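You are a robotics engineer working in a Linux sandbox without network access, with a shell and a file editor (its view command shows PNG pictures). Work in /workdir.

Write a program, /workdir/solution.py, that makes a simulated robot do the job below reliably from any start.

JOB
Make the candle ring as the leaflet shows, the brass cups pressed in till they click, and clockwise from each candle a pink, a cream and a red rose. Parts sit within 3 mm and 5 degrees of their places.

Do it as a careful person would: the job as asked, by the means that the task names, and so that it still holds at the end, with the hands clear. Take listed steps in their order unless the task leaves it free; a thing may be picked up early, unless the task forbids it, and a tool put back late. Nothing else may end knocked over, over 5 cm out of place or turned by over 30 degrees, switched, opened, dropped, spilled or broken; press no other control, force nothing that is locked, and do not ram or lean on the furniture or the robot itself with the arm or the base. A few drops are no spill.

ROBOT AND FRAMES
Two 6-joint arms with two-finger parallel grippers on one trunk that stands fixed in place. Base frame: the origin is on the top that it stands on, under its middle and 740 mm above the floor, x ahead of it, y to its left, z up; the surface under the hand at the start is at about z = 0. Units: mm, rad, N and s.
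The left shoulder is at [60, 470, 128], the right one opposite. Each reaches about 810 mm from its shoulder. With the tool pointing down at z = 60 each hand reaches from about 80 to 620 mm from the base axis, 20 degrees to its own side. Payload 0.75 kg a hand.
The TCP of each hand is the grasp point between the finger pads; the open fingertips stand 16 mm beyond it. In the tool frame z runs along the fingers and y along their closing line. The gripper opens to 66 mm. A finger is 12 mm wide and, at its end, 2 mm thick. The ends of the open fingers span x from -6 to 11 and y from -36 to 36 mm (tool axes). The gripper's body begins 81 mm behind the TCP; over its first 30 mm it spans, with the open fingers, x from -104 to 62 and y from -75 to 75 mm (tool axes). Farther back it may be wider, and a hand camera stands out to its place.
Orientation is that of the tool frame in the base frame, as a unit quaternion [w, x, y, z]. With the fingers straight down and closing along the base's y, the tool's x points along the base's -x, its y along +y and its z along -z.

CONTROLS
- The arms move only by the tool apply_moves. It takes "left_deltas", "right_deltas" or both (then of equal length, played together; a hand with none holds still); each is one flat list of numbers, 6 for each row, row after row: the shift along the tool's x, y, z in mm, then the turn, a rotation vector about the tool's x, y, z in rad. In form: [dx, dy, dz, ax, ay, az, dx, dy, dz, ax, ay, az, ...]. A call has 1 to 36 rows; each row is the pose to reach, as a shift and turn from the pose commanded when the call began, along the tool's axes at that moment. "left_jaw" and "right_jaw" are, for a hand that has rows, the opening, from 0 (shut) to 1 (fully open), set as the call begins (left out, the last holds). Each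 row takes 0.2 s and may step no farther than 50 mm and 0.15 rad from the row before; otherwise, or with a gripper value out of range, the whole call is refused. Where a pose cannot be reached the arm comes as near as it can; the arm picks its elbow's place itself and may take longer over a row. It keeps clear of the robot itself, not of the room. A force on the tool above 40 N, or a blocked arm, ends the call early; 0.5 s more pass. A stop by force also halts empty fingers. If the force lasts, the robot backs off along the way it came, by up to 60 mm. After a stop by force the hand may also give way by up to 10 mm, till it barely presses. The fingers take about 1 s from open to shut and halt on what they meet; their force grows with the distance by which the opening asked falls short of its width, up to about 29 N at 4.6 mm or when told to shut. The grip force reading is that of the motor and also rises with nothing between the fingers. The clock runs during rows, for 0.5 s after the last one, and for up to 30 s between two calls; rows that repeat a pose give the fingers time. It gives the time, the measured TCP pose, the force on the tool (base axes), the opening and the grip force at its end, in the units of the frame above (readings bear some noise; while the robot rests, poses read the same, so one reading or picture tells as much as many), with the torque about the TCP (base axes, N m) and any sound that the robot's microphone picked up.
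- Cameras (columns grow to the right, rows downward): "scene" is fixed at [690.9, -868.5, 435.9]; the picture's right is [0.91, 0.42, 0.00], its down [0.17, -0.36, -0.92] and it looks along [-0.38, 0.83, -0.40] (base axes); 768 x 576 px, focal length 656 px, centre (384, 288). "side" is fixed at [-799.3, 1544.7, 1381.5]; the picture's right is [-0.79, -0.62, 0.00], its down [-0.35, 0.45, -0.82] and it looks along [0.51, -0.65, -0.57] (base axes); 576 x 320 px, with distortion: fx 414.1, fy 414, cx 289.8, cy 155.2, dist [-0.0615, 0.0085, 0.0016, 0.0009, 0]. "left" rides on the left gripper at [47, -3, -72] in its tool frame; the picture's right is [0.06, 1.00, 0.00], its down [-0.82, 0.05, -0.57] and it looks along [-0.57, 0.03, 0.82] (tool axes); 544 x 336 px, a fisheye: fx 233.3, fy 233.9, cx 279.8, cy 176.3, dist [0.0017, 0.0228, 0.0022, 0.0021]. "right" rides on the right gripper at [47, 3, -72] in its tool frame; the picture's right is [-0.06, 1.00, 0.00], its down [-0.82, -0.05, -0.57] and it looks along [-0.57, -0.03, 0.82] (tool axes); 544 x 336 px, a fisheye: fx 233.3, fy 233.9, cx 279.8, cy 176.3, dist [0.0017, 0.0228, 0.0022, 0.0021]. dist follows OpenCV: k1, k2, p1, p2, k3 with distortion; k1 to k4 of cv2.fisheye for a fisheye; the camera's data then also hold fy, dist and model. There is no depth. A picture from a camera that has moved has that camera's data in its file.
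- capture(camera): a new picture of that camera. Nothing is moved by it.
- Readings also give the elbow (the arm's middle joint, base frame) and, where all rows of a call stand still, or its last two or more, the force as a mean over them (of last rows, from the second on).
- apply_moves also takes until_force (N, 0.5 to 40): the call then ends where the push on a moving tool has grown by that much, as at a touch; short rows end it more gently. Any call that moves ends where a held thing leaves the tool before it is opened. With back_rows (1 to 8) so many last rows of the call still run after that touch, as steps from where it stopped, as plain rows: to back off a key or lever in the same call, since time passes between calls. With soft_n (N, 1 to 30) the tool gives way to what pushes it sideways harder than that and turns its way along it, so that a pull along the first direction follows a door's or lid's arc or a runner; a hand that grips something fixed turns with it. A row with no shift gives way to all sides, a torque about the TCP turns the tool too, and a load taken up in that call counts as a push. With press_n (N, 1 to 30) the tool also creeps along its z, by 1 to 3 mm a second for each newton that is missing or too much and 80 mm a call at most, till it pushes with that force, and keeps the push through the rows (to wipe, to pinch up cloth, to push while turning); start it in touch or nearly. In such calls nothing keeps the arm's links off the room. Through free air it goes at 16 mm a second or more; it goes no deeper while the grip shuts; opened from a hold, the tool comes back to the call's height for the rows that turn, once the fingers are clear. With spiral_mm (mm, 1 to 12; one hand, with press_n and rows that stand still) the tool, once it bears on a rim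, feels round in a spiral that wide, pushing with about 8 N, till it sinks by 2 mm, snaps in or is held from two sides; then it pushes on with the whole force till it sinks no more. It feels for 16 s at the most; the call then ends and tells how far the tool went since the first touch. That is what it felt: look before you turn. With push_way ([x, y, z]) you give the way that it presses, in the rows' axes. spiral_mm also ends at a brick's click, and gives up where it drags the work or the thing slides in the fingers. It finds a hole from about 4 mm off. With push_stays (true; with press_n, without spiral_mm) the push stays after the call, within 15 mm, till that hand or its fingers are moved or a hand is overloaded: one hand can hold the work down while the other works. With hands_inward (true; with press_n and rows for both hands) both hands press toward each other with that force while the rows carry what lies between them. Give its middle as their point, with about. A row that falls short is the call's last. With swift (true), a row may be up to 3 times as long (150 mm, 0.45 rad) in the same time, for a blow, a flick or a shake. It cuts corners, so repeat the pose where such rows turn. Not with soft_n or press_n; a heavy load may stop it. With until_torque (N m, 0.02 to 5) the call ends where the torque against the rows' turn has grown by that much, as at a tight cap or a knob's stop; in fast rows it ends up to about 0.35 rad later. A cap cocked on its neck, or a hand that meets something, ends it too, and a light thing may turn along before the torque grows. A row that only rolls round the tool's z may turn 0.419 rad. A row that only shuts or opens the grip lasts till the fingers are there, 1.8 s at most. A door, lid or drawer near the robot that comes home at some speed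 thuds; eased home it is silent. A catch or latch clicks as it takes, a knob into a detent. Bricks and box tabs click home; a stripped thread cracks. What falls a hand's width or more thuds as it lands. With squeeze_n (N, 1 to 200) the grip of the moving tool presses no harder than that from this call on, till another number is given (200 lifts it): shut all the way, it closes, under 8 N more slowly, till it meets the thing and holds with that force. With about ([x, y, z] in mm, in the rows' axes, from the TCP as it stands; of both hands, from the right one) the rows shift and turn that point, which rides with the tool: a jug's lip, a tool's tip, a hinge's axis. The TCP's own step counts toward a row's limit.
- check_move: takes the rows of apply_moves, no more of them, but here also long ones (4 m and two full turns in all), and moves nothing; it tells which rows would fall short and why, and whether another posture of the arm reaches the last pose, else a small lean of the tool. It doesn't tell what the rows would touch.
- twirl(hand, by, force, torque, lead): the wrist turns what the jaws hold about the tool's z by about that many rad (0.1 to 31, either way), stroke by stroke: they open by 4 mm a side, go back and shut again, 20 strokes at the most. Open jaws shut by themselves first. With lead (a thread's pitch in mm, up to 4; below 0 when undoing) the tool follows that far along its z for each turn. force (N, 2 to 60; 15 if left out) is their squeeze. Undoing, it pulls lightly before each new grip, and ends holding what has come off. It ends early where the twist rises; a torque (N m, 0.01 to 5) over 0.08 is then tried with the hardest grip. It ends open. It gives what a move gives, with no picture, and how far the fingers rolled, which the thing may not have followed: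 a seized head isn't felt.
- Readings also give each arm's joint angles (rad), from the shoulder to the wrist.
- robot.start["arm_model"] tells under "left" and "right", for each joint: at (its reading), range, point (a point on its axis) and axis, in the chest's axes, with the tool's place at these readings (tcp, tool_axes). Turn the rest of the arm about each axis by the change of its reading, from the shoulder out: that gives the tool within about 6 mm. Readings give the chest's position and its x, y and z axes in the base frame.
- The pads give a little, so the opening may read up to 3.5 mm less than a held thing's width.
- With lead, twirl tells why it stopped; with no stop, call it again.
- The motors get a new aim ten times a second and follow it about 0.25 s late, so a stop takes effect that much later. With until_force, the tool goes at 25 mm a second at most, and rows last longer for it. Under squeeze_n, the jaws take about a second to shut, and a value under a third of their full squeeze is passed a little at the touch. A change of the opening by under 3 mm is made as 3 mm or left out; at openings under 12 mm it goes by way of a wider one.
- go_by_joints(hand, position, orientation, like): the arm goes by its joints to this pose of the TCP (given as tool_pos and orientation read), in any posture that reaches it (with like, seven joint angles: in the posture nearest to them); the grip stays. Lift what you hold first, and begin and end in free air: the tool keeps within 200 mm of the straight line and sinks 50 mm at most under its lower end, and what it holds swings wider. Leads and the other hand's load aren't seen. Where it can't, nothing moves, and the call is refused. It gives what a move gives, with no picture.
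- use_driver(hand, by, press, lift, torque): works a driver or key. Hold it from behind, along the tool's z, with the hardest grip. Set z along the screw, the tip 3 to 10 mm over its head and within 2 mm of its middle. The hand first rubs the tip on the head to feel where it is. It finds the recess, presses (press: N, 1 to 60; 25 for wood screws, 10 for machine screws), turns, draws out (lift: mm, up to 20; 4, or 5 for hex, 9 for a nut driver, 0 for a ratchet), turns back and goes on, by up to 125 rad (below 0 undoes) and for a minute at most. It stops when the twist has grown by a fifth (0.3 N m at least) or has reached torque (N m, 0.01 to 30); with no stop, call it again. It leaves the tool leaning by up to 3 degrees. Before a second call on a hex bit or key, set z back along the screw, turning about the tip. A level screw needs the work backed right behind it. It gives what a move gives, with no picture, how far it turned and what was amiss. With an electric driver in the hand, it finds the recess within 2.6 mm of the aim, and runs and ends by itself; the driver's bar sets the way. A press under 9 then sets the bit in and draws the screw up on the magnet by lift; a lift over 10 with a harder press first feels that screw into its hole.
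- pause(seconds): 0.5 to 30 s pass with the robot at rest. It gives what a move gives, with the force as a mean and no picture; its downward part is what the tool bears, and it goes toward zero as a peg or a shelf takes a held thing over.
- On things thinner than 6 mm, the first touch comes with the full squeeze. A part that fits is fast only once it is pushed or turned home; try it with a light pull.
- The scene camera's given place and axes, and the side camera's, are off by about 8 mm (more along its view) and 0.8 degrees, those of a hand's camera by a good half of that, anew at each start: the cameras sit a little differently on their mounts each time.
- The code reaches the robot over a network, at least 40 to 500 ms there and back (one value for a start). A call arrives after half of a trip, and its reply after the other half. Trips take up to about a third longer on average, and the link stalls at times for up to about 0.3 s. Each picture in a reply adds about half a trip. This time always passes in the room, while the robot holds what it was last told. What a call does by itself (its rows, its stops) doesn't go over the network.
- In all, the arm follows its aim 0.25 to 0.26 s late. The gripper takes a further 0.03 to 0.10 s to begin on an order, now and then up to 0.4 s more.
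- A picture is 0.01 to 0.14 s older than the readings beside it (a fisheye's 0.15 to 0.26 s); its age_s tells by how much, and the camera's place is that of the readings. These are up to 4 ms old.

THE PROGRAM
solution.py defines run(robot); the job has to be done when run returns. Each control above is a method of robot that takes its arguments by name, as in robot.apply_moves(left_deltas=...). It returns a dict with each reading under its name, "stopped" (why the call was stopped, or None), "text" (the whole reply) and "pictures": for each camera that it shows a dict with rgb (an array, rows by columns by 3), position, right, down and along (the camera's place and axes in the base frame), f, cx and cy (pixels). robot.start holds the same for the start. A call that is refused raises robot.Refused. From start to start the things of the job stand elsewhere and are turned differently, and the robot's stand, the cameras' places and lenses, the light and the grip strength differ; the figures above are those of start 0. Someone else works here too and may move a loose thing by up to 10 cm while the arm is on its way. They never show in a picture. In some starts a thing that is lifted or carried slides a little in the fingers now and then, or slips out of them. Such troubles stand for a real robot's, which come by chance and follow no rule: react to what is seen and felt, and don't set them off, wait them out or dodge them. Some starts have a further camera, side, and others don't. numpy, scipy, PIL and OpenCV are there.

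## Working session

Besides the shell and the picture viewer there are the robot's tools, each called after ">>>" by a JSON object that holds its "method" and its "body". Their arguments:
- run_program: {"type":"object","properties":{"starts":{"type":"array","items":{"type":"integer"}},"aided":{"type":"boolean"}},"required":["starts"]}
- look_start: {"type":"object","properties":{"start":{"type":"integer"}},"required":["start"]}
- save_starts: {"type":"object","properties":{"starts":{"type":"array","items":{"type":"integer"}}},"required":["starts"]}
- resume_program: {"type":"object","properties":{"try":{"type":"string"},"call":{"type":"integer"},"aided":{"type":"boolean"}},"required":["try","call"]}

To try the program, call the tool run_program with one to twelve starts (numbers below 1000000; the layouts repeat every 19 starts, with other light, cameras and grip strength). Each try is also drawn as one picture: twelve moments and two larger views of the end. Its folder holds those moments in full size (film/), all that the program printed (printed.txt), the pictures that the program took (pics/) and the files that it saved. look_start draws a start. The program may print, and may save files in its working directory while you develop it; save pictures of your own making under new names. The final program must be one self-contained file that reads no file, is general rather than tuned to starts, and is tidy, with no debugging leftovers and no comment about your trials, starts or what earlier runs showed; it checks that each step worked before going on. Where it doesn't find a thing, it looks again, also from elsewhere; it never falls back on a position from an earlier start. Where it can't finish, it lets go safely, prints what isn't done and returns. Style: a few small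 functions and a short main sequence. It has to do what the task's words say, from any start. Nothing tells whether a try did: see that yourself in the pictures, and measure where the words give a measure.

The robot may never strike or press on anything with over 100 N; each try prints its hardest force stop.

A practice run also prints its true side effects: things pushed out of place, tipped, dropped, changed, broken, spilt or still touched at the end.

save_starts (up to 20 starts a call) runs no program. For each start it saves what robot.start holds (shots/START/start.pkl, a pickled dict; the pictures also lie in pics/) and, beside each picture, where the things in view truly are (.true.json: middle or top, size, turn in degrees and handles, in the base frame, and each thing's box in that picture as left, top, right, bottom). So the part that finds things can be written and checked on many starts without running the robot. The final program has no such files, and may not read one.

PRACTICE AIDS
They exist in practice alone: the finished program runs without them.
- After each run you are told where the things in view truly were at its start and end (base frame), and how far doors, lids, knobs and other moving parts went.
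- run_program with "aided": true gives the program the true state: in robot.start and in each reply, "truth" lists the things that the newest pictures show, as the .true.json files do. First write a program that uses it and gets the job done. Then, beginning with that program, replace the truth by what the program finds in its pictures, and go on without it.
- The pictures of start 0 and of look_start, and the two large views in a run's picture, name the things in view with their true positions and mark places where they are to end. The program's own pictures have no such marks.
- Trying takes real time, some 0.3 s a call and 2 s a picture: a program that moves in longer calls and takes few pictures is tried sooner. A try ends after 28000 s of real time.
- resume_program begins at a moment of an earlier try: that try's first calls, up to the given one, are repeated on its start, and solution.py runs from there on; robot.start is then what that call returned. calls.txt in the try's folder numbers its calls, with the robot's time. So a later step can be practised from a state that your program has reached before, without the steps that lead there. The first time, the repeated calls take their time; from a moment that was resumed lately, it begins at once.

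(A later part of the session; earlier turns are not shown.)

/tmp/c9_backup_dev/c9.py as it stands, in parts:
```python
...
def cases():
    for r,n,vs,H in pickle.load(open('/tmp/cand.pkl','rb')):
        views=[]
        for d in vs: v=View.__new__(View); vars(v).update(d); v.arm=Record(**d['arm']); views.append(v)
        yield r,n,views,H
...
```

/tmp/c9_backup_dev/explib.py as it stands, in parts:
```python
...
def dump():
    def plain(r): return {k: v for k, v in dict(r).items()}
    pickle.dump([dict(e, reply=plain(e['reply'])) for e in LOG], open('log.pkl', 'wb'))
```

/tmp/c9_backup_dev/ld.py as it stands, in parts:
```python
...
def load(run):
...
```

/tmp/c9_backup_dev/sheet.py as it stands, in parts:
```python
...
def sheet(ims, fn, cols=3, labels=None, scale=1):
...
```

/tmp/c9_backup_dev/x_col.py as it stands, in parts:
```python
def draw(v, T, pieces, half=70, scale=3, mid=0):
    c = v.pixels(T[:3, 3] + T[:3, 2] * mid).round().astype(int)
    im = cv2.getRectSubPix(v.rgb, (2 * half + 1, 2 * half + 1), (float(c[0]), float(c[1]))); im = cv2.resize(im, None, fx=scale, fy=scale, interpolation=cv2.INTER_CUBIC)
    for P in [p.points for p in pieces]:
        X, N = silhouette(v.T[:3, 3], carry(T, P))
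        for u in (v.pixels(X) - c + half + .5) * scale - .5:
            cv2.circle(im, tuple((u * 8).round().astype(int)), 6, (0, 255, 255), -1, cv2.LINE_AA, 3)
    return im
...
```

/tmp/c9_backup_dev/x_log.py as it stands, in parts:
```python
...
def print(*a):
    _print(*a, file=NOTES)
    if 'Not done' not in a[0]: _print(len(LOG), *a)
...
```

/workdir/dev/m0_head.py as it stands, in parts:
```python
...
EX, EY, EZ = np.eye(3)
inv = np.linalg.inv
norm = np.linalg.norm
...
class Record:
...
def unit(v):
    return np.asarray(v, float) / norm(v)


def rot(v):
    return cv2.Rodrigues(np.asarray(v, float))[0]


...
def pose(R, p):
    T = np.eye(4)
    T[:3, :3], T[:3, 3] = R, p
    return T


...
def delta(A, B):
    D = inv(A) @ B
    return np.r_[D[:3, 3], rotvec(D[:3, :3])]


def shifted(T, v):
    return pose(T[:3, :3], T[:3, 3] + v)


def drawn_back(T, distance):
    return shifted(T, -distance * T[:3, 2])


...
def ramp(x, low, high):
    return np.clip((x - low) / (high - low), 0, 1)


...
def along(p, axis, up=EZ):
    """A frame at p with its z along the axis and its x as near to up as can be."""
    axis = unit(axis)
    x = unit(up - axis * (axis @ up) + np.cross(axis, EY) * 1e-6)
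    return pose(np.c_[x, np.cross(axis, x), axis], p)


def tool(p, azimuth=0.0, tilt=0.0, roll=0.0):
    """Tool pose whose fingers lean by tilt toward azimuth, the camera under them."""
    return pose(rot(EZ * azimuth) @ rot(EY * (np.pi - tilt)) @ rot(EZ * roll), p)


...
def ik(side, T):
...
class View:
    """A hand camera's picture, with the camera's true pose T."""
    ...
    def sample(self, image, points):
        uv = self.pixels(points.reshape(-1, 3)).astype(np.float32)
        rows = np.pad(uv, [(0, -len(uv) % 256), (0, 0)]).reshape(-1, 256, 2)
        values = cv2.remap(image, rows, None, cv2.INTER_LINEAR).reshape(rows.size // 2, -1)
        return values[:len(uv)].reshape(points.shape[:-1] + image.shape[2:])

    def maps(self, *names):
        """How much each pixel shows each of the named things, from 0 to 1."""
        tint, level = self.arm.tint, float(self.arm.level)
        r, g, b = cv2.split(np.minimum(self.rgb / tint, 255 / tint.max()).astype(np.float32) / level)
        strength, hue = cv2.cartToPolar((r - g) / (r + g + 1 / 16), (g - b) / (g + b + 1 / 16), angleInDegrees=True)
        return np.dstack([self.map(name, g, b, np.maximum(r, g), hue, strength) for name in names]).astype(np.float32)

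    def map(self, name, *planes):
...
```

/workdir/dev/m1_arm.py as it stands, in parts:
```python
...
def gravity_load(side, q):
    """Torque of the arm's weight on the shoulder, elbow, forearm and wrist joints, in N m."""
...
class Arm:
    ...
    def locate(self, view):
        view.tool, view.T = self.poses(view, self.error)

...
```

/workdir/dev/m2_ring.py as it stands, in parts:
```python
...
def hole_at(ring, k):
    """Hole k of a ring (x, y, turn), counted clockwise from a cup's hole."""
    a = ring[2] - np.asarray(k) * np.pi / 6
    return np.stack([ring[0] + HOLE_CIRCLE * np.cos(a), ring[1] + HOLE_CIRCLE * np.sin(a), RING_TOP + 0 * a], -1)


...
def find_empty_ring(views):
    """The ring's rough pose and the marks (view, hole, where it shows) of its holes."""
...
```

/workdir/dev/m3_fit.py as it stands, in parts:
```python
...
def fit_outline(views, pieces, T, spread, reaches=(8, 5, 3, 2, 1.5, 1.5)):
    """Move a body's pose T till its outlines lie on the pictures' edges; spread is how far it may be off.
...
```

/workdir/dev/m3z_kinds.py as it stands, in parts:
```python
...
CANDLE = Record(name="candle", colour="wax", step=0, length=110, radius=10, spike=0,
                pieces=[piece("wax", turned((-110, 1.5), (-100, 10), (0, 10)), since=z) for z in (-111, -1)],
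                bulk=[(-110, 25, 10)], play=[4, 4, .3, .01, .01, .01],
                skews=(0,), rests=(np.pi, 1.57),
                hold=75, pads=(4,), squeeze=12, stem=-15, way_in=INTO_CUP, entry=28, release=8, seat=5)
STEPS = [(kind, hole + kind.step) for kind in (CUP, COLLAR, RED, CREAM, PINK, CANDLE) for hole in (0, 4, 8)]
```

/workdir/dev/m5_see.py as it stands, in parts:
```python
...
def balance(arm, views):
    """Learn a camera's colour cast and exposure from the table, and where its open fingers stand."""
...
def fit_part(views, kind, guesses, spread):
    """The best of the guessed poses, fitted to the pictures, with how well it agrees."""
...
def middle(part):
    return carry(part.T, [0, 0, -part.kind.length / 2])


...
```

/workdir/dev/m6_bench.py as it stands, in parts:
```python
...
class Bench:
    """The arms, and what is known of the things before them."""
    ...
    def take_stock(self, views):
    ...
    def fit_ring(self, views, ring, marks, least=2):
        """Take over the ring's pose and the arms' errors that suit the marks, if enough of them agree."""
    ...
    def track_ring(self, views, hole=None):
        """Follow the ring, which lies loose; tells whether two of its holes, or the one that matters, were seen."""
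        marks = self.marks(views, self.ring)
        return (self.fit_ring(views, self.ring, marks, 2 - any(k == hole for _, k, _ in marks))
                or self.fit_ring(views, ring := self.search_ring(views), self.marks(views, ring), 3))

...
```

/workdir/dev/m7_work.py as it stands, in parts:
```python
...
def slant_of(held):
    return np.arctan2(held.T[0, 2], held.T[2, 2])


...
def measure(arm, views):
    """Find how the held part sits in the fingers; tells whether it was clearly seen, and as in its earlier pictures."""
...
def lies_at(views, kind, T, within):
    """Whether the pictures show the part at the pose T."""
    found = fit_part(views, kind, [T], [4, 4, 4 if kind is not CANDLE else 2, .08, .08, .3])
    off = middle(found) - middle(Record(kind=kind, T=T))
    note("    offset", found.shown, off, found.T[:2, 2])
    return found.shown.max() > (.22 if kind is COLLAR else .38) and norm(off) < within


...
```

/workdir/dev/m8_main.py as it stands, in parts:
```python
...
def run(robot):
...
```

```bash
cd /workdir/dev; cat c11.py; cat x_col.py; cat t6.py | head -40
```

```text
from c9 import *
res={}
for r,n,views,H in cases():
    if n==1133: continue
    hand=views[0].tool; F,_,_=fit_outline(views,CANDLE.pieces,hand@H,[6,6,6,.2,.2,.1])
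    for d in (0,6,12,18,25):
        T=F@pose(np.eye(3),-EZ*d)
        f=fit_part(views,CANDLE,[*leanings(T, hand[:3, 3], hand[:3, 1]),*[T @ pose(np.eye(3), EZ * far) for far in np.arange(9, .26 * 110, 9)]],[6,6,6,.2,.2,.1])
        res.setdefault(d,[]).append(norm(delta(F,f.T)[:3]))
for d,v in res.items(): print(d,np.sort(v)[-8:].round(1))
def draw(v, T, pieces, half=70, scale=3, mid=0):
    c = v.pixels(T[:3, 3] + T[:3, 2] * mid).round().astype(int)
    im = cv2.getRectSubPix(v.rgb, (2 * half + 1, 2 * half + 1), (float(c[0]), float(c[1]))); im = cv2.resize(im, None, fx=scale, fy=scale, interpolation=cv2.INTER_CUBIC)
    for P in [p.points for p in pieces]:
        X, N = silhouette(v.T[:3, 3], carry(T, P))
        for u in (v.pixels(X) - c + half + .5) * scale - .5:
            cv2.circle(im, tuple((u * 8).round().astype(int)), 6, (0, 255, 255), -1, cv2.LINE_AA, 3)
    return im
def note(*a): print(*a)
from t5 import *
for s in map(int,sys.argv[1:]):
    b=fb(s); t=time.time(); out=''
    for kind,hole in STEPS:
        ease={arm:ease_of_placing(b,arm,kind,hole) for arm in b.arms}
        plans=[plan_grasp(b,a,p,ease[a]) for p in b.loose if p.kind is kind for a in b.arms]
        plans=[p for p in plans if p.room>-6]
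        if not plans: out+=f' [{kind.name} NONE]'; b.placed.append((kind,hole)); continue
        p=max(plans,key=lambda p:p.merit); b.loose.remove(p.part); b.placed.append((kind,hole))
        e=[max(ease[a].values()) for a in b.arms]; mine=max(ease[p.arm].values())
        suited=mine>min(-5,max(ease[p.arm.other].values())-3)
        if p.room<4 or p.aside or not suited or mine<-2: out+=f' [{kind.name} {hole} {p.arm.side[0]} room {p.room:.0f} aside {int(p.aside)} ease {e[0]:.0f},{e[1]:.0f}]'
    print(s,round(time.time()-t),out,flush=True)
```

```bash
cd /workdir/dev; cat > tl.py <<'EOF'
# offline bench from a tidy run (pictures only)
from ld import *
def tidy(run):
    s=int(run.split('start')[1]); start=pickle.load(open(f'/workdir/shots/{s}/start.pkl','rb'))
    b=Bench(Record(start=start)); A={a.side:a for a in b.arms}; V={}
    for f in sorted(glob.glob(f'/workdir/runs/{run}/pics/*.png'),key=lambda f:int(os.path.basename(f).split('_')[0])):
        n,side=os.path.basename(f)[:-4].split('_'); n=int(n)
        if n==0: continue
        pic=json.load(open(f[:-3]+'json')); pic['rgb']=cv2.imread(f)[...,::-1].copy()
        v=View(pic); v.arm=a=A[side]; v.gap=66; v.q=ik(side,v.read@inv(a.mount)); v.load=gravity_load(side,v.q); a.locate(v); V[n]=v; v.i=n
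    keys=list(V); k=next(i for i in range(25,60) if V[keys[i]].arm.side=='left'); first=[V[n] for n in keys[:min(k,40)]]
    for a in b.arms: balance(a,first)
    b.fit_ring(first,*find_empty_ring(first))
    for v in V.values(): v.arm.locate(v)
    return b,V,first
EOF
cat > e1.py <<'EOF'
from tl import *
b,V,first=tidy('027_start52'); b.take_stock(first)
b.placed=STEPS[:16]
for n in (1222,1225):
    pass
c=min([p for p in b.loose if p.kind is CANDLE],key=lambda p:p.T[1,3])
f=fit_part([V[1222],V[1225]],CANDLE,[c.T],CANDLE.play); print(c.T[:3,3],f.T[:3,3],f.shown)
arm=b.arms[1]
b.track_ring([V[1237]],4); V[1240].gap=V[1253].gap=19; views=[V[1240],V[1242]]; b.track_ring(views,4)
# hand at the grasp = view 1225 moved 65 ahead
hand=drawn_back(V[1225].tool,-65); H=inv(hand)@f.T; print(H, slant_of(Record(T=H)))
arm.held=Record(kind=CANDLE,T=H.copy(),views=[]); arm.held.T[1,3]-=middle(arm.held)[1]; H=arm.held.T.copy()
arm.link.last['right_finger_gap']=19
print(measure(arm,views)); hand=views[0].tool
print('foot',(hand@H)[:3,3],(hand@arm.held.T)[:3,3],hole_at(b.ring,4))
ims=[draw(v,hand@T,CANDLE.pieces[:1],100,2,-55) for T in (H,arm.held.T) for v in views]
v2=[V[1253],V[1255]]
for v in v2: v.arm.locate(v)
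ims+=[draw(v,v2[0].tool@T,CANDLE.pieces[:1],100,2,-55) for T in (H,arm.held.T) for v in v2]
print((v2[0].tool@arm.held.T)[:3,3], lies_at(v2,CANDLE,v2[0].tool@arm.held.T,6))
sheet(ims,'/tmp/a.png',4)
EOF
python e1.py
```

```text
   ring 2 ba09187ba0918234 False miss [0.3 0.2 0.2 0.2 0.3 0.2 0.4 0.1 0.1 0.2 0.3 0.4 0.1 0.2 0.3 0.2]
plate white 0.9464866
plate wood 0.47468057
plate white 0.500767
loose pink rose [132. 120.  25.] 1.55; pink rose [ 98. 260.  23.] 1.52; pink rose [430. 426.  22.] 1.49; red rose [507. 202.  21.] 1.42; collar [ 226. -235.    8.] 1.40; collar [ 122. -344.    8.] 1.34; cup [ 391. -163.   13.] 1.30; cup [ 557. -277.   12.] 1.30; cream rose [169. 225.  21.] 1.29; cup [ 563. -119.   14.] 1.27; collar [129. -46.   8.] 1.23; cream rose [260. 391.  22.] 1.18; red rose [255. 189.  65.] 1.14; red rose [332. 337.  65.] 1.10; cream rose [464. 301.  23.] 1.07; candle [ 392. -380.   61.] 0.97; candle [ 396. -245.   61.] 0.94; candle [ 394. -313.   61.] 0.86;
[ 392.09 -380.45    6.11] [ 391.17 -380.64    6.06] [0.56 0.55]
   ring 1 04 [-0.75  0.22 -1.32] miss [0.6 0.4]
   ring 1 804 [ 1.16 -0.6   0.42] miss [0.9 0.3 1.1]
[[-0.23  0.8   0.56 45.93]
 [-0.96 -0.27  0.    0.17]
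 [ 0.16 -0.53  0.83 68.78]
 [ 0.    0.    0.    1.  ]] 0.5902340036471057
    measure [0.36 0.65] change [ 10.1  -25.16   2.17   0.3    0.11   0.01] held [24.74 -2.55 85.6 ] 0.59
True
foot [405.3  -80.67 118.51] [414.59 -55.17 116.73] [406.65 -81.14  36.  ]
    offset [0.52 0.35] [1.45 2.37 1.65] [-0.01 -0.05]
[405.55 -81.78  43.41] True
```

View /tmp/a.png

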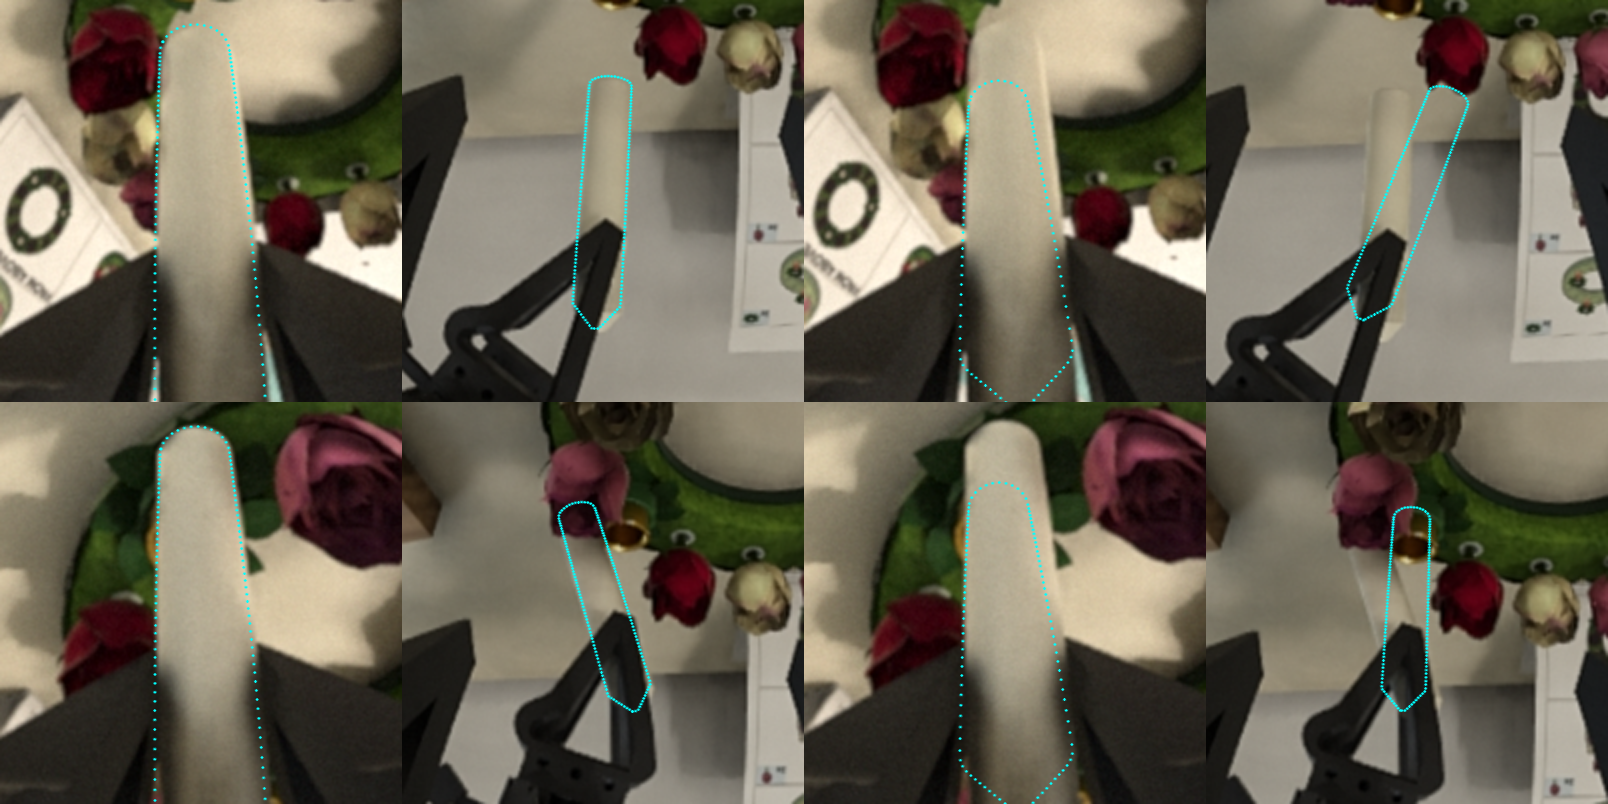

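```bash
cd /workdir/dev; cat c9.py; ls ../runs | cut -c1-3 | uniq -c | tr '\n' ' '; nproc
```

```text
from ld import *
def cases():
    for r,n,vs,H in pickle.load(open('/tmp/cand.pkl','rb')):
        views=[]
        for d in vs: v=View.__new__(View); vars(v).update(d); v.arm=Record(**d['arm']); views.append(v)
        yield r,n,views,H
if __name__=='__main__':
  for r,n,views,H in cases():
    hand=views[0].tool; T=hand@H; out=[]
    for k,g in enumerate([*leanings(T, hand[:3, 3], hand[:3, 1]),*[T @ pose(np.eye(3), EZ * far) for far in np.arange(9, .36 * 110, 9)]]):
        F,agree,seen=fit_outline(views,CANDLE.pieces,g,[6,6,6,.2,.2,.1])
        out.append(((agree.sum(0)/(seen.sum(0)+.3)).mean(),norm(delta(T,F)[:3]),(agree/(seen+.1)).ravel()))
    wrong=max([o for o in out if o[1]>6] or [(0,0,0)],key=lambda o:o[0])
    print(r,n,'prior %.2f %.0f'%out[0][:2],out[0][2],'| wrong %.2f %.0f'%wrong[:2],wrong[2])
      1 002       3 003       1 004       2 005       1 006       1 007       1 008       1 009       1 010       1 011       1 012       1 013      12 014       7 015       1 016       1 017       2 018       2 019       2 020      10 021       4 022       4 023       8 024      10 025      10 026      10 027 2
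```

```bash
cd /workdir/dev; ls -la /tmp/cand.pkl; grep -l "cand.pkl" *.py; cat $(grep -l "dump.*cand.pkl" *.py); time python c9.py
```

```text
-rw-r--r-- 1 agent agent 68819686 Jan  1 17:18 /tmp/cand.pkl
c8.py
c9.py
# collect all candle measurements of aided runs: views, prior, truth
from ld import *
import re
cases=[]
for run in sorted(os.listdir('../runs')):
    if not re.match('02[15]',run): continue
    f=f'../runs/{run}/notes.txt'; f=f if os.path.exists(f) else f.replace('notes','printed')
    ns=[];kind=None
    for l in open(f):
        w=l.split()
        if len(w)>2 and w[1]=='==': kind=w[2]
        if len(w)>2 and w[1]=='measure' and kind=='candle': ns.append(int(w[0]))
    if not ns: continue
    D=load(run); V=D['V']
    for n in ns:
        idx=[i for i in sorted(V) if i<n][-2:]
        own=[i for i in idx if D['log'][i]['held']][0]; name,H=D['log'][own]['held']; idx=[own]+[i for i in idx if i!=own]
        cases.append((run,n,[V[i] for i in idx],H))
for c in cases:
    for v in c[2]: v.arm=Record(tint=v.arm.tint,level=v.arm.level,fingers=v.arm.fingers,trust=v.arm.trust,side=v.arm.side) if not isinstance(v.arm,Record) else v.arm
pickle.dump([(r,n,[{**vars(v),'arm':vars(v.arm)} for v in vs],H) for r,n,vs,H in cases],open('/tmp/cand.pkl','wb')); print(len(cases))
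021_start10 1841 prior 0.77 2 [0.74 1.06 0.74 0.74] | wrong 0.46 38 [0.63 0.   0.42 0.51]
021_start10 1877 prior 0.88 1 [0.91 1.1  0.91 0.81] | wrong 0.67 9 [0.7  0.77 0.79 0.58]
021_start10 1918 prior 0.85 2 [0.87 1.01 0.74 0.95] | wrong 0.44 19 [0.57 0.22 0.4  0.68]
021_start2 1369 prior 0.69 11 [0.81 1.01 0.64 0.46] | wrong 0.69 11 [0.81 1.01 0.64 0.46]
021_start2 1410 prior 0.53 2 [0.7  0.6  0.47 0.5 ] | wrong 0.40 24 [0.44 0.07 0.33 0.76]
021_start2 1445 prior 0.81 1 [0.8  0.93 0.78 0.91] | wrong 0.44 20 [0.58 0.   0.7  0.64]
021_start4 1324 prior 0.55 1 [0.55 0.68 0.57 0.54] | wrong 0.28 45 [0.48 0.09 0.36 0.28]
021_start4 1365 prior 0.83 1 [0.81 0.91 0.79 0.99] | wrong 0.65 7 [0.67 0.48 0.78 0.81]
021_start4 1400 prior 0.68 1 [0.77 0.37 0.72 1.03] | wrong 0.50 10 [0.71 0.47 0.66 0.26]
021_start5 1420 prior 0.72 2 [0.77 0.96 0.73 0.6 ] | wrong 0.44 13 [0.63 0.86 0.53 0.  ]
021_start5 1459 prior 0.65 2 [0.86 0.81 0.51 0.57] | wrong 0.50 11 [0.63 0.45 0.34 0.71]
021_start5 1495 prior 0.84 2 [0.81 0.95 0.83 0.95] | wrong 0.39 36 [0.54 0.   0.56 0.49]
025_start19 1109 prior 0.52 1 [0.63 0.71 0.52 0.35] | wrong 0.29 9 [0.47 0.32 0.44 0.  ]
025_start19 1147 prior 0.51 1 [0.79 0.43 0.38 0.58] | wrong 0.45 35 [0.69 0.   0.26 0.54]
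025_start19 1184 prior 0.83 1 [0.89 0.97 0.69 0.97] | wrong 0.48 17 [0.44 0.54 0.44 0.58]
025_start20 1078 prior 0.67 2 [0.64 1.01 0.66 0.58] | wrong 0.27 14 [0.41 0.24 0.48 0.  ]
025_start20 1116 prior 0.58 3 [0.73 0.52 0.5  0.7 ] | wrong 0.41 35 [0.67 0.   0.25 0.46]
025_start20 1158 prior 0.85 1 [0.8  1.03 0.71 1.07] | wrong 0.49 47 [0.44 0.23 0.54 1.09]
025_start22 1069 prior 0.43 1 [0.6  0.73 0.41 0.1 ] | wrong 0.32 36 [0.4  0.   0.29 0.51]
025_start22 1119 prior 0.51 1 [0.71 0.42 0.38 0.65] | wrong 0.55 50 [0.5  0.   0.25 0.91]
025_start22 1133 prior 0.67 9 [0.46 0.   0.5  1.1 ] | wrong 0.75 48 [0.79 0.87 0.88 0.64]
025_start22 1141 prior 0.87 1 [0.94 0.97 0.83 0.95] | wrong 0.51 24 [0.59 0.   0.56 0.66]
025_start22 1183 prior 0.61 2 [0.77 0.44 0.59 0.78] | wrong 0.60 6 [0.65 0.52 0.61 0.78]
025_start27 1141 prior 0.65 1 [0.73 0.81 0.7  0.51] | wrong 0.39 10 [0.62 0.42 0.6  0.  ]
025_start27 1191 prior 0.86 1 [0.87 1.04 0.86 0.87] | wrong 0.47 41 [0.61 0.   0.6  0.65]
025_start27 1232 prior 0.83 1 [0.79 0.92 0.81 0.95] | wrong 0.45 8 [0.64 0.4  0.76 0.  ]
025_start28 1307 prior 0.44 1 [0.59 0.72 0.55 0.1 ] | wrong 0.22 13 [0.41 0.13 0.41 0.  ]
025_start28 1357 prior 0.74 2 [0.84 0.91 0.42 0.93] | wrong 0.49 41 [0.47 0.   0.3  0.74]
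025_start28 1397 prior 0.82 2 [0.81 0.95 0.71 0.97] | wrong 0.56 10 [0.67 0.95 0.47 0.27]
025_start30 1134 prior 0.42 2 [0.66 0.39 0.58 0.13] | wrong 0.34 37 [0.43 0.   0.33 0.49]
025_start30 1172 prior 0.59 1 [0.81 0.52 0.48 0.7 ] | wrong 0.39 21 [0.45 0.22 0.34 0.65]
025_start30 1213 prior 0.67 1 [0.7  0.42 0.72 1.04] | wrong 0.48 44 [0.35 0.26 0.6  0.93]
025_start31 1217 prior 0.53 3 [0.72 0.91 0.57 0.06] | wrong 0.44 38 [0.53 0.   0.51 0.64]
025_start31 1252 prior 0.82 1 [0.9  0.91 0.79 0.85] | wrong 0.61 13 [0.65 0.5  0.75 0.65]
025_start31 1294 prior 0.72 2 [0.71 0.61 0.8  0.9 ] | wrong 0.53 41 [0.28 0.   0.52 0.8 ]
025_start35 1099 prior 0.60 2 [0.79 0.91 0.57 0.28] | wrong 0.41 37 [0.55 0.   0.43 0.54]
025_start35 1141 prior 0.62 1 [0.59 0.66 0.46 0.88] | wrong 0.50 16 [0.73 0.44 0.3  0.64]
025_start35 1183 prior 0.60 1 [0.72 0.2  0.65 1.02] | wrong 0.46 23 [0.43 0.37 0.45 0.69]
025_start36 1226 prior 0.70 1 [0.8  0.91 0.62 0.62] | wrong 0.48 39 [0.58 0.   0.49 0.65]
025_start36 1272 prior 0.82 1 [0.83 0.91 0.75 0.96] | wrong 0.54 12 [0.63 0.31 0.69 0.59]
025_start36 1308 prior 0.74 1 [0.74 0.59 0.84 0.95] | wrong 0.49 26 [0.4  0.23 0.57 0.88]
025_start37 1134 prior 0.57 2 [0.46 0.74 0.66 0.6 ] | wrong 0.45 38 [0.47 0.   0.42 0.57]
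025_start37 1171 prior 0.75 0 [0.72 0.86 0.62 0.95] | wrong 0.47 10 [0.8  0.65 0.3  0.29]
025_start37 1213 prior 0.80 1 [0.86 0.41 0.8  0.95] | wrong 0.45 42 [0.46 0.   0.25 0.72]
real	0m13.290s
user	0m12.074s
sys	0m1.408s
```

>>> {"method": "save_starts", "body": {"starts": [40,42,43,44,45,48,53,54]}}

```text
shots/40: start.pkl, pics/000_scene.true.json, pics/000_right.true.json, pics/000_left.true.json, pics/000_side.true.json
shots/42: start.pkl, pics/000_scene.true.json, pics/000_right.true.json, pics/000_left.true.json, pics/000_side.true.json
shots/43: start.pkl, pics/000_scene.true.json, pics/000_right.true.json, pics/000_left.true.json, pics/000_side.true.json
shots/44: start.pkl, pics/000_scene.true.json, pics/000_right.true.json, pics/000_left.true.json, pics/000_side.true.json
shots/45: start.pkl, pics/000_scene.true.json, pics/000_right.true.json, pics/000_left.true.json, pics/000_side.true.json
shots/48: start.pkl, pics/000_scene.true.json, pics/000_right.true.json, pics/000_left.true.json, pics/000_side.true.json
shots/53: start.pkl, pics/000_scene.true.json, pics/000_right.true.json, pics/000_left.true.json, pics/000_side.true.json
shots/54: start.pkl, pics/000_scene.true.json, pics/000_right.true.json, pics/000_left.true.json, pics/000_side.true.json
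```

```bash
cd /workdir/dev; cat > e2.py <<'EOF'
# candle cases: (run, tag, views, true pose), from the tidy run 027 and the earlier collection
from tl import *
import c9
note=lambda *a:None
import ld; ld.note=note
out=[]
def pack(v): return {**{k:x for k,x in vars(v).items() if k!='arm'},'arm':dict(tint=v.arm.tint,level=v.arm.level,fingers=v.arm.fingers,trust=v.arm.trust,side=v.arm.side)}
for s in (40,42,43,44,45,48,52,53,54):
    run=f'027_start{s}'; b,V,first=tidy(run); b.placed=STEPS[:15]; K=list(V)
    for i in range(len(K)//2,len(K)-4):
        own,side,own2,side2=[V[k] for k in K[i:i+4]]
        H=hole_at(b.ring,[0,4,8]); d=norm(H[:,:2]-own.tool[:2,3],axis=1)
        if not(d.min()<14 and 180<own.tool[2,3]<215 and own2.arm is own.arm and side.arm is not own.arm and 105<own2.tool[2,3]<135): continue
        hole=4*d.argmin(); own.gap=own2.gap=19
        b.track_ring([V[K[i-1]]],hole); b.track_ring([own,side],hole)
        for v in (own2,side2): v.arm.locate(v)
        P=inv(own2.tool)@along(hole_at(b.ring,hole)+EZ*8,-EZ)
        if s==52 and K[i]==1240: P=pose(np.array(along([0,0,0],[.56,0,.83])[:3,:3]),[46,0,69])
        F,a,_=fit_outline([own,side],CANDLE.pieces,own.tool@P,[3,3,3,.05,.05,.1])
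        print(run,K[i],hole,delta(own.tool@P,F),a.ravel())
        out.append((run,K[i],[pack(own),pack(side)],F,[pack(own2),pack(side2)]))
for r,n,views,H in c9.cases():
    if n==1133: continue
    F,_,_=fit_outline(views,CANDLE.pieces,views[0].tool@H,[6,6,6,.2,.2,.1])
    out.append((r,n,[pack(v) for v in views],F,None))
pickle.dump(out,open('/tmp/cand2.pkl','wb')); print(len(out))
EOF
time python e2.py 2>&1 | tail -40
```

```text
027_start40 1276 0 [ 1.54  0.52  0.3   0.   -0.   -0.  ] [0.55 0.8  0.59 0.55]
027_start40 1317 4 [-0.11  0.24  0.43 -0.    0.    0.07] [0.7  1.   0.55 0.43]
027_start40 1357 8 [ 1.54 -0.25  0.59 -0.   -0.    0.  ] [0.63 0.8  0.59 1.  ]
027_start42 1436 0 [ 0.7   0.74  0.01 -0.01  0.    0.01] [0.55 1.   0.57 0.7 ]
027_start42 1475 4 [-0.54 -0.05 -0.76  0.    0.    0.01] [0.58 1.   0.77 0.98]
027_start42 1516 8 [-0.6   0.34 -0.79 -0.   -0.01 -0.01] [0.62 0.47 0.7  0.96]
027_start43 1119 0 [-1.53  0.03  1.55 -0.   -0.    0.02] [0.58 0.8  0.54 0.05]
027_start43 1167 4 [-0.64  0.37 -0.26 -0.   -0.   -0.02] [0.55 0.82 0.45 1.  ]
027_start43 1203 8 [-0.46 -0.26 -0.14 -0.    0.   -0.05] [0.62 0.77 0.74 1.  ]
027_start44 1269 0 [-0.27  0.25  0.65  0.    0.   -0.01] [0.65 0.68 0.51 0.05]
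027_start44 1323 4 [ 1.77  0.39  1.07  0.   -0.   -0.01] [0.53 0.93 0.68 0.8 ]
027_start44 1362 8 [-1.24 -0.46  0.51 -0.    0.    0.01] [0.65 0.82 0.62 1.  ]
027_start45 1275 0 [ 0.   -1.31  1.41  0.   -0.    0.01] [0.52 0.55 0.74 0.83]
027_start45 1316 4 [-0.37 -1.2   0.8   0.   -0.    0.02] [0.57 0.84 0.72 0.74]
027_start45 1357 8 [-0.55 -1.37  0.43 -0.    0.    0.  ] [0.54 0.36 0.55 1.  ]
027_start48 1195 0 [ 0.41 -0.65  0.31 -0.    0.    0.  ] [0.48 0.75 0.72 0.84]
027_start48 1247 4 [ 1.74 -1.58 -0.58  0.02  0.01 -0.02] [0.69 0.93 0.81 1.  ]
027_start48 1289 8 [ 0.74 -0.95  0.77 -0.01 -0.    0.01] [0.65 0.8  0.65 1.  ]
027_start52 1415 4 [ 0.23 -0.47 -1.76 -0.    0.01  0.01] [0.65 1.   0.66 0.59]
027_start53 1360 0 [-1.31  0.19  0.18 -0.    0.   -0.02] [0.62 0.67 0.41 0.19]
027_start53 1406 4 [-0.71 -1.02  0.07  0.   -0.01 -0.03] [0.67 1.   0.73 0.97]
027_start53 1450 8 [-1.68  0.14 -0.17  0.    0.    0.  ] [0.56 0.37 0.62 1.  ]
027_start54 1122 0 [ 1.27 -0.29  1.27 -0.    0.    0.  ] [0.51 0.93 0.57 0.65]
027_start54 1164 4 [-0.77 -1.29  0.2   0.   -0.    0.02] [0.67 0.92 0.73 1.  ]
027_start54 1203 8 [ 0.17 -1.29  1.22 -0.   -0.   -0.02] [0.67 1.   0.69 0.91]
68
real	0m55.815s
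user	1m10.780s
sys	0m1.251s
```

```bash
cd /workdir/dev; sed -i 's/range(len(K)\/\/2,len(K)-4)/range(150,len(K)-4)/; s/if not(d.min()<14/if not((d.min()<14 or (s,K[i])==(52,1240))/' e2.py; python e2.py | grep -c . ; cat > cc.py <<'EOF'
from ld import *
def unpack(d): v=View.__new__(View); vars(v).update(d); v.arm=Record(**d['arm']); return v
C=[(r,n,[*map(unpack,vs)],F,rel and [*map(unpack,rel)]) for r,n,vs,F,rel in pickle.load(open('/tmp/cand2.pkl','rb'))]
def strip(v,T,img,z=np.arange(-120,25,.5),s=np.arange(-20,20.1,.5)):
    ax=T[:3,2]; ac=unit(np.cross(ax,T[:3,3]-v.T[:3,3]))
    return v.sample(img,T[:3,3]+z[:,None,None]*ax+s[None,:,None]*ac)
EOF
python - <<'EOF'
from cc import *
print(len(C),[(r,n) for r,n,*_ in C if '52' in r])
ims=[];lab=[]
for r,n,views,F,_ in C[:27]+C[40:53]:
    for v in views: ims.append(np.clip(strip(v,F,v.rgb)/v.arm.tint*(170/v.arm.level),0,255).astype(np.uint8)); lab.append(r[-2:])
sheet(ims,'/tmp/a.png',20,lab)
EOF
```

```text
28
70 [('027_start52', 1197), ('027_start52', 1240), ('027_start52', 1415)]
```

View /tmp/a.png

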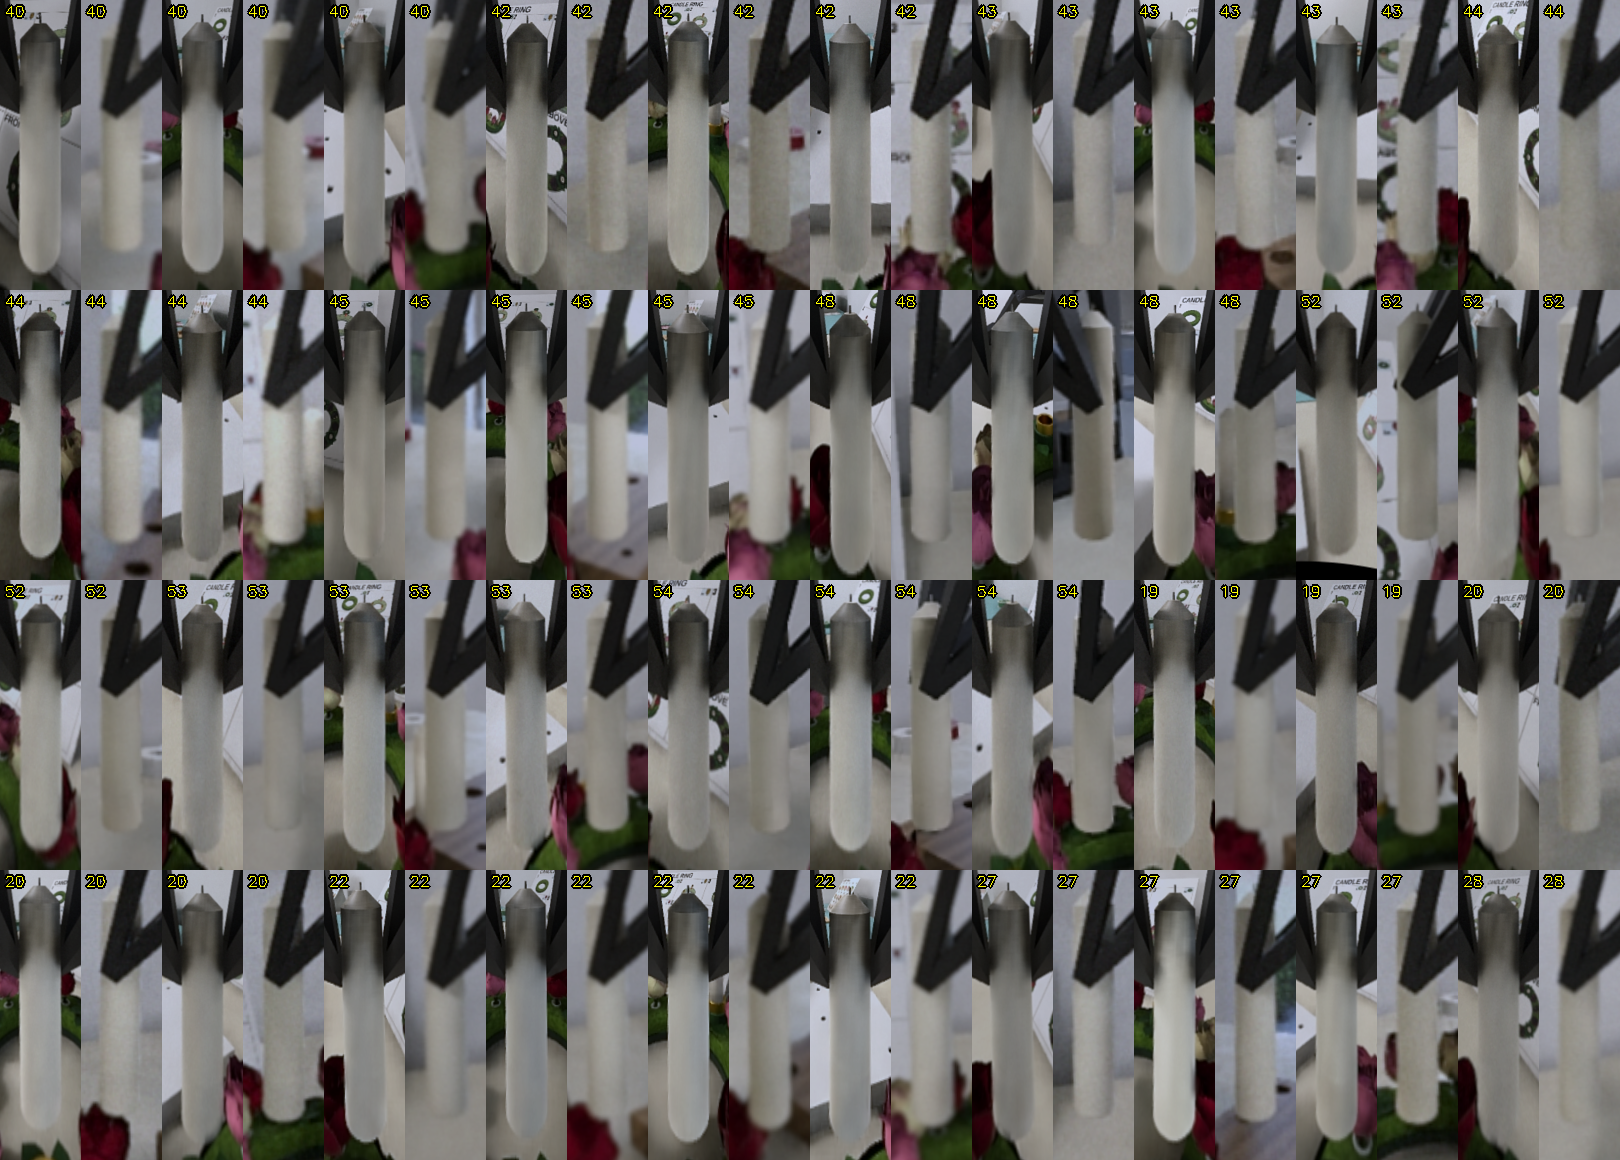

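```bash
cd /workdir/dev; cat > e3.py <<'EOF'
# fitted hypotheses (right and wrong) for each candle case, kept for trying scores
from cc import *
import functools
View.maps=functools.lru_cache(40)(View.maps)
out=[]
for r,n,views,F,_ in C:
    hand=views[0].tool; L=[]
    for a,far in product((0,.15,-.15,.3,-.3,.45,-.45,.6,-.6),(0,-9,9,18,27)):
        g=pose(rot(hand[:3,1]*a),hand[:3,3])@shifted(F@pose(np.eye(3),EZ*far),-hand[:3,3])
        T,agree,seen=fit_outline(views,CANDLE.pieces,g,[6,6,6,.2,.2,.1])
        L.append((T,norm(T[:3,3]-F[:3,3]),(agree.sum(0)/(seen.sum(0)+.3)).mean(),a,far))
    out.append(L)
pickle.dump(out,open('/tmp/hyp.pkl','wb'))
m=np.array([L[0][2]-max(h[2] for h in L if h[1]>5) for L in out]); print(np.sort(m)[:20])
EOF
time python e3.py
```

```text
[-0.14 -0.05 -0.02 -0.02 -0.02 -0.01 -0.    0.01  0.02  0.02  0.03  0.03  0.04  0.05  0.06  0.07  0.07  0.08  0.08  0.1 ]
real	1m7.397s
user	1m7.213s
sys	0m0.364s
```

```bash
cd /workdir/dev; cat > e4.py <<'EOF'
from cc import *
import functools
View.maps=functools.lru_cache(40)(View.maps)
Hs=pickle.load(open('/tmp/hyp.pkl','rb'))
Z,S=np.arange(-112,26.),np.arange(-16,16.1,.5)
gf=ndimage.gaussian_filter
def feats(v,T):
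    wax,seen,plain=np.moveaxis(strip(v,T,v.maps('wax','scene','plain'),Z,S),-1,0)
    seen=ndimage.minimum_filter(seen,(7,9))
    G=gf(wax,(3,1.5),order=(0,1))*2; H=gf(wax,(1.2,4),order=(1,0))
    body=(Z>-98)&(Z<-1); inner=abs(S)<=7
    A=abs(G); ridge=ndimage.maximum_filter(A,(1,3))-.5*(np.roll(A,6,1)+np.roll(A,-6,1))
    e=ramp(ridge,.01,.06)*seen
    sides=e[:,abs(S)==10]; ss=seen[:,abs(S)==10]
    f1=sides[body].sum()/(ss[body].sum()+10)
    f1b=(sides[body].sum()-.5*ss[body].sum())/100
    w=unit(T[:3,3]-v.T[:3,3]); c=abs(w@T[:3,2]); end=10*c/np.sqrt(1-c*c)
    face=(Z>-60)&(Z<end*.7-3)
    rough=(ramp(abs(H),.04,.12)*seen)[face][:,inner].mean(1).sum()/10
    col=((1-plain)*seen)[face][:,inner].mean()
    cont=sides[(Z>5)&(Z<15)].mean()
    ins=e[face][:,abs(S)<=6.5].mean()
    _,ag,sn=fit_outline([v],[CANDLE.pieces[0],CANDLE.pieces[1]],T,[.01]*3+[.0001]*3,(1.5,))
    return [f1,f1b,rough,col,cont,ins,*(ag[0]/(sn[0]+.15))]
X=np.array([[[feats(v,h[0]) for v in c[2]] for h in L] for c,L in zip(C,Hs)]); err=np.array([[h[1] for h in L] for L in Hs])
np.savez('/tmp/feat.npz',X=X,err=err)
print('true',X[:,0].mean(0),X[:,0].std(0),sep='\n'); print('wrong',X[err>5].mean(0),X[err>5].std(0),sep='\n')
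EOF
time python e4.py; cat > e5.py <<'EOF'
import numpy as np
from scipy.optimize import minimize
np.set_printoptions(precision=2,suppress=True,linewidth=170)
d=np.load('/tmp/feat.npz'); X,err=d['X'].mean(2),d['err']
def margins(w):
    s=X@w; return np.where(err<2.5,s,-9).max(1)-np.where(err>5,s,-9).max(1)
for use in ([6,7],[0,7],[0,2,7],[0,2,3,7],[0,2,3,5,7],[0,2,3,4,5,7],[2,3,6,7],[2,3,5,6,7],range(8)):
    use=list(use)
    def full(x): w=np.zeros(8); w[use]=x; return w
    def loss(x):
        s=X@full(x); return np.mean(np.log(1+(np.exp(s-s[:,:1])*(err>5)).sum(1)))+.0005*x@x
    r=minimize(loss,np.zeros(len(use))); w=full(r.x); print(use,'%.3f'%r.fun,w,np.sort(margins(w))[:8])
EOF
python e5.py
```

```text
true
[[0.86 0.46 0.06 0.   0.52 0.15 0.72 0.75]
 [0.73 0.41 0.14 0.   0.3  0.23 0.64 0.68]]
[[0.06 0.08 0.04 0.   0.23 0.08 0.09 0.23]
 [0.12 0.19 0.09 0.   0.21 0.06 0.14 0.28]]
wrong
[[ 0.59  0.16  0.69  0.04  0.29  0.16  0.41  0.17]
 [ 0.32 -0.24  1.49  0.09  0.27  0.25  0.31  0.26]]
[[0.17 0.22 0.64 0.07 0.28 0.07 0.11 0.21]
 [0.16 0.26 0.84 0.14 0.23 0.09 0.13 0.26]]
[6, 7] 0.407 [ 0.    0.    0.    0.    0.    0.   15.28  9.07] [-0.62  0.11  0.3   0.7   0.84  0.87  0.96  1.07]
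[0, 7] 0.371 [12.49  0.    0.    0.    0.    0.    0.   11.17] [-0.28  0.45  0.58  0.67  0.69  0.75  0.93  0.98]
[0, 2, 7] 0.230 [ 8.82  0.   -8.28  0.    0.    0.    0.    6.38] [-0.08  0.3   0.62  1.09  1.19  1.38  1.72  1.73]
[0, 2, 3, 7] 0.230 [ 8.81  0.   -8.27 -0.16  0.    0.    0.    6.39] [-0.08  0.3   0.61  1.09  1.19  1.38  1.72  1.73]
[0, 2, 3, 5, 7] 0.230 [ 8.83  0.   -8.27 -0.17  0.    0.68  0.    6.38] [-0.07  0.33  0.61  1.12  1.18  1.4   1.74  1.74]
[0, 2, 3, 4, 5, 7] 0.228 [ 8.92  0.   -8.19 -0.17  0.91  0.64  0.    6.43] [0.26 0.33 0.62 1.25 1.32 1.6  1.75 1.77]
[2, 3, 6, 7] 0.253 [ 0.    0.   -8.   -0.14  0.    0.    9.39  6.26] [-0.4  -0.36  0.39  0.76  1.08  1.17  1.17  1.3 ]
[2, 3, 5, 6, 7] 0.253 [ 0.    0.   -7.99 -0.15  0.    0.43  9.4   6.25] [-0.39 -0.34  0.39  0.73  1.09  1.17  1.18  1.31]
[0, 1, 2, 3, 4, 5, 6, 7] 0.178 [ 4.42  5.35 -7.39 -0.17  1.27  0.66  5.01  5.57] [0.53 0.88 0.9  1.5  1.61 1.96 1.99 2.05]
real	0m23.673s
user	0m23.469s
sys	0m0.346s
```

```bash
cd /workdir/dev; cat >> e5.py <<'EOF'
print()
from cc import C,pickle,delta
Hs=pickle.load(open('/tmp/hyp.pkl','rb')); XX=d['X']
for w in ([.5,0,-.45,0,0,0,0,.35],[0,0,-.45,0,0,0,.5,.5],[0,0,0,0,0,0,.5,.5]):
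    w=np.array(w); s=X@w
    for lim in (5,8,12): print(lim,np.sort(np.where(err<2.5,s,-9).max(1)-np.where(err>lim,s,-9).max(1))[:10])
    if w[0]:
      m=margins(w)
      for k in np.argsort(m)[:7]:
        j=np.where(err[k]>5,s[k],-9).argmax(); print(C[k][:2],'%.2f'%m[k],delta(C[k][3],Hs[k][j][0]),'\n    ',XX[k,0][:,[0,2,7]].ravel(),XX[k,j][:,[0,2,7]].ravel())
EOF
python e5.py | tail -24
```

```text
5 [-0.    0.02  0.03  0.06  0.07  0.08  0.09  0.1   0.1   0.1 ]
8 [0.02 0.02 0.03 0.06 0.07 0.09 0.1  0.1  0.11 0.12]
12 [0.06 0.07 0.1  0.12 0.15 0.16 0.21 0.21 0.22 0.22]
('025_start22', 1183) -0.00 [-0.8   0.48  7.52 -0.   -0.01  0.  ] 
     [0.92 0.12 0.44 0.64 0.33 0.73] [0.92 0.03 0.51 0.57 0.35 0.88]
('025_start22', 1069) 0.02 [-4.76  0.65  7.84 -0.01 -0.08  0.01] 
     [0.86 0.09 0.65 0.66 0.32 0.1 ] [0.87 0.06 0.74 0.41 0.11 0.  ]
('027_start52', 1240) 0.03 [ 6.26  1.06  7.95 -0.02  0.09 -0.01] 
     [0.84 0.02 0.41 0.69 0.09 0.  ] [0.89 0.03 0.47 0.56 0.14 0.26]
('027_start53', 1360) 0.06 [ 6.52 -9.16 19.42  0.11  0.08  0.  ] 
     [0.88 0.05 0.66 0.46 0.04 0.17] [0.92 0.12 0.88 0.31 0.09 0.  ]
('027_start44', 1269) 0.07 [ 4.79 -8.16 16.05  0.1   0.06  0.01] 
     [0.7  0.06 0.78 0.69 0.11 0.04] [0.88 0.11 1.02 0.27 0.04 0.  ]
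('025_start22', 1119) 0.08 [-1.67  5.98 -2.55 -0.07 -0.02 -0.03] 
     [0.91 0.01 0.4  0.44 0.1  0.62] [0.91 0.15 0.47 0.33 0.13 0.52]
('021_start4', 1324) 0.09 [ 4.92  1.21  7.34 -0.02  0.08 -0.  ] 
     [0.79 0.18 0.65 0.71 0.24 0.51] [0.82 0.12 0.76 0.63 0.55 0.29]
5 [-0.03 -0.02  0.02  0.05  0.06  0.06  0.07  0.07  0.09  0.1 ]
8 [-0.02  0.01  0.02  0.05  0.06  0.06  0.07  0.1   0.1   0.1 ]
12 [0.05 0.05 0.06 0.06 0.1  0.13 0.14 0.19 0.19 0.2 ]
5 [-0.03 -0.03  0.01  0.01  0.02  0.04  0.04  0.04  0.05  0.06]
8 [-0.03  0.    0.01  0.02  0.04  0.05  0.05  0.06  0.07  0.07]
12 [-0.03  0.01  0.04  0.05  0.05  0.06  0.07  0.07  0.09  0.11]
```

```bash
cd /workdir/dev; python - <<'EOF'
from cc import *
ims=[]
for r,n,views,F,_ in C[:70:3]:
    v=views[0]; w=View.__new__(View); vars(w).update(vars(v)); w.rgb=np.clip((v.rgb/v.arm.tint/v.arm.level)**.6*220,0,255).astype(np.uint8)
    ims.append(draw(w,F,CANDLE.pieces[:1],45,3,-102))
sheet(ims,'/tmp/a.png',6)
EOF
```

```text
(no output)
```

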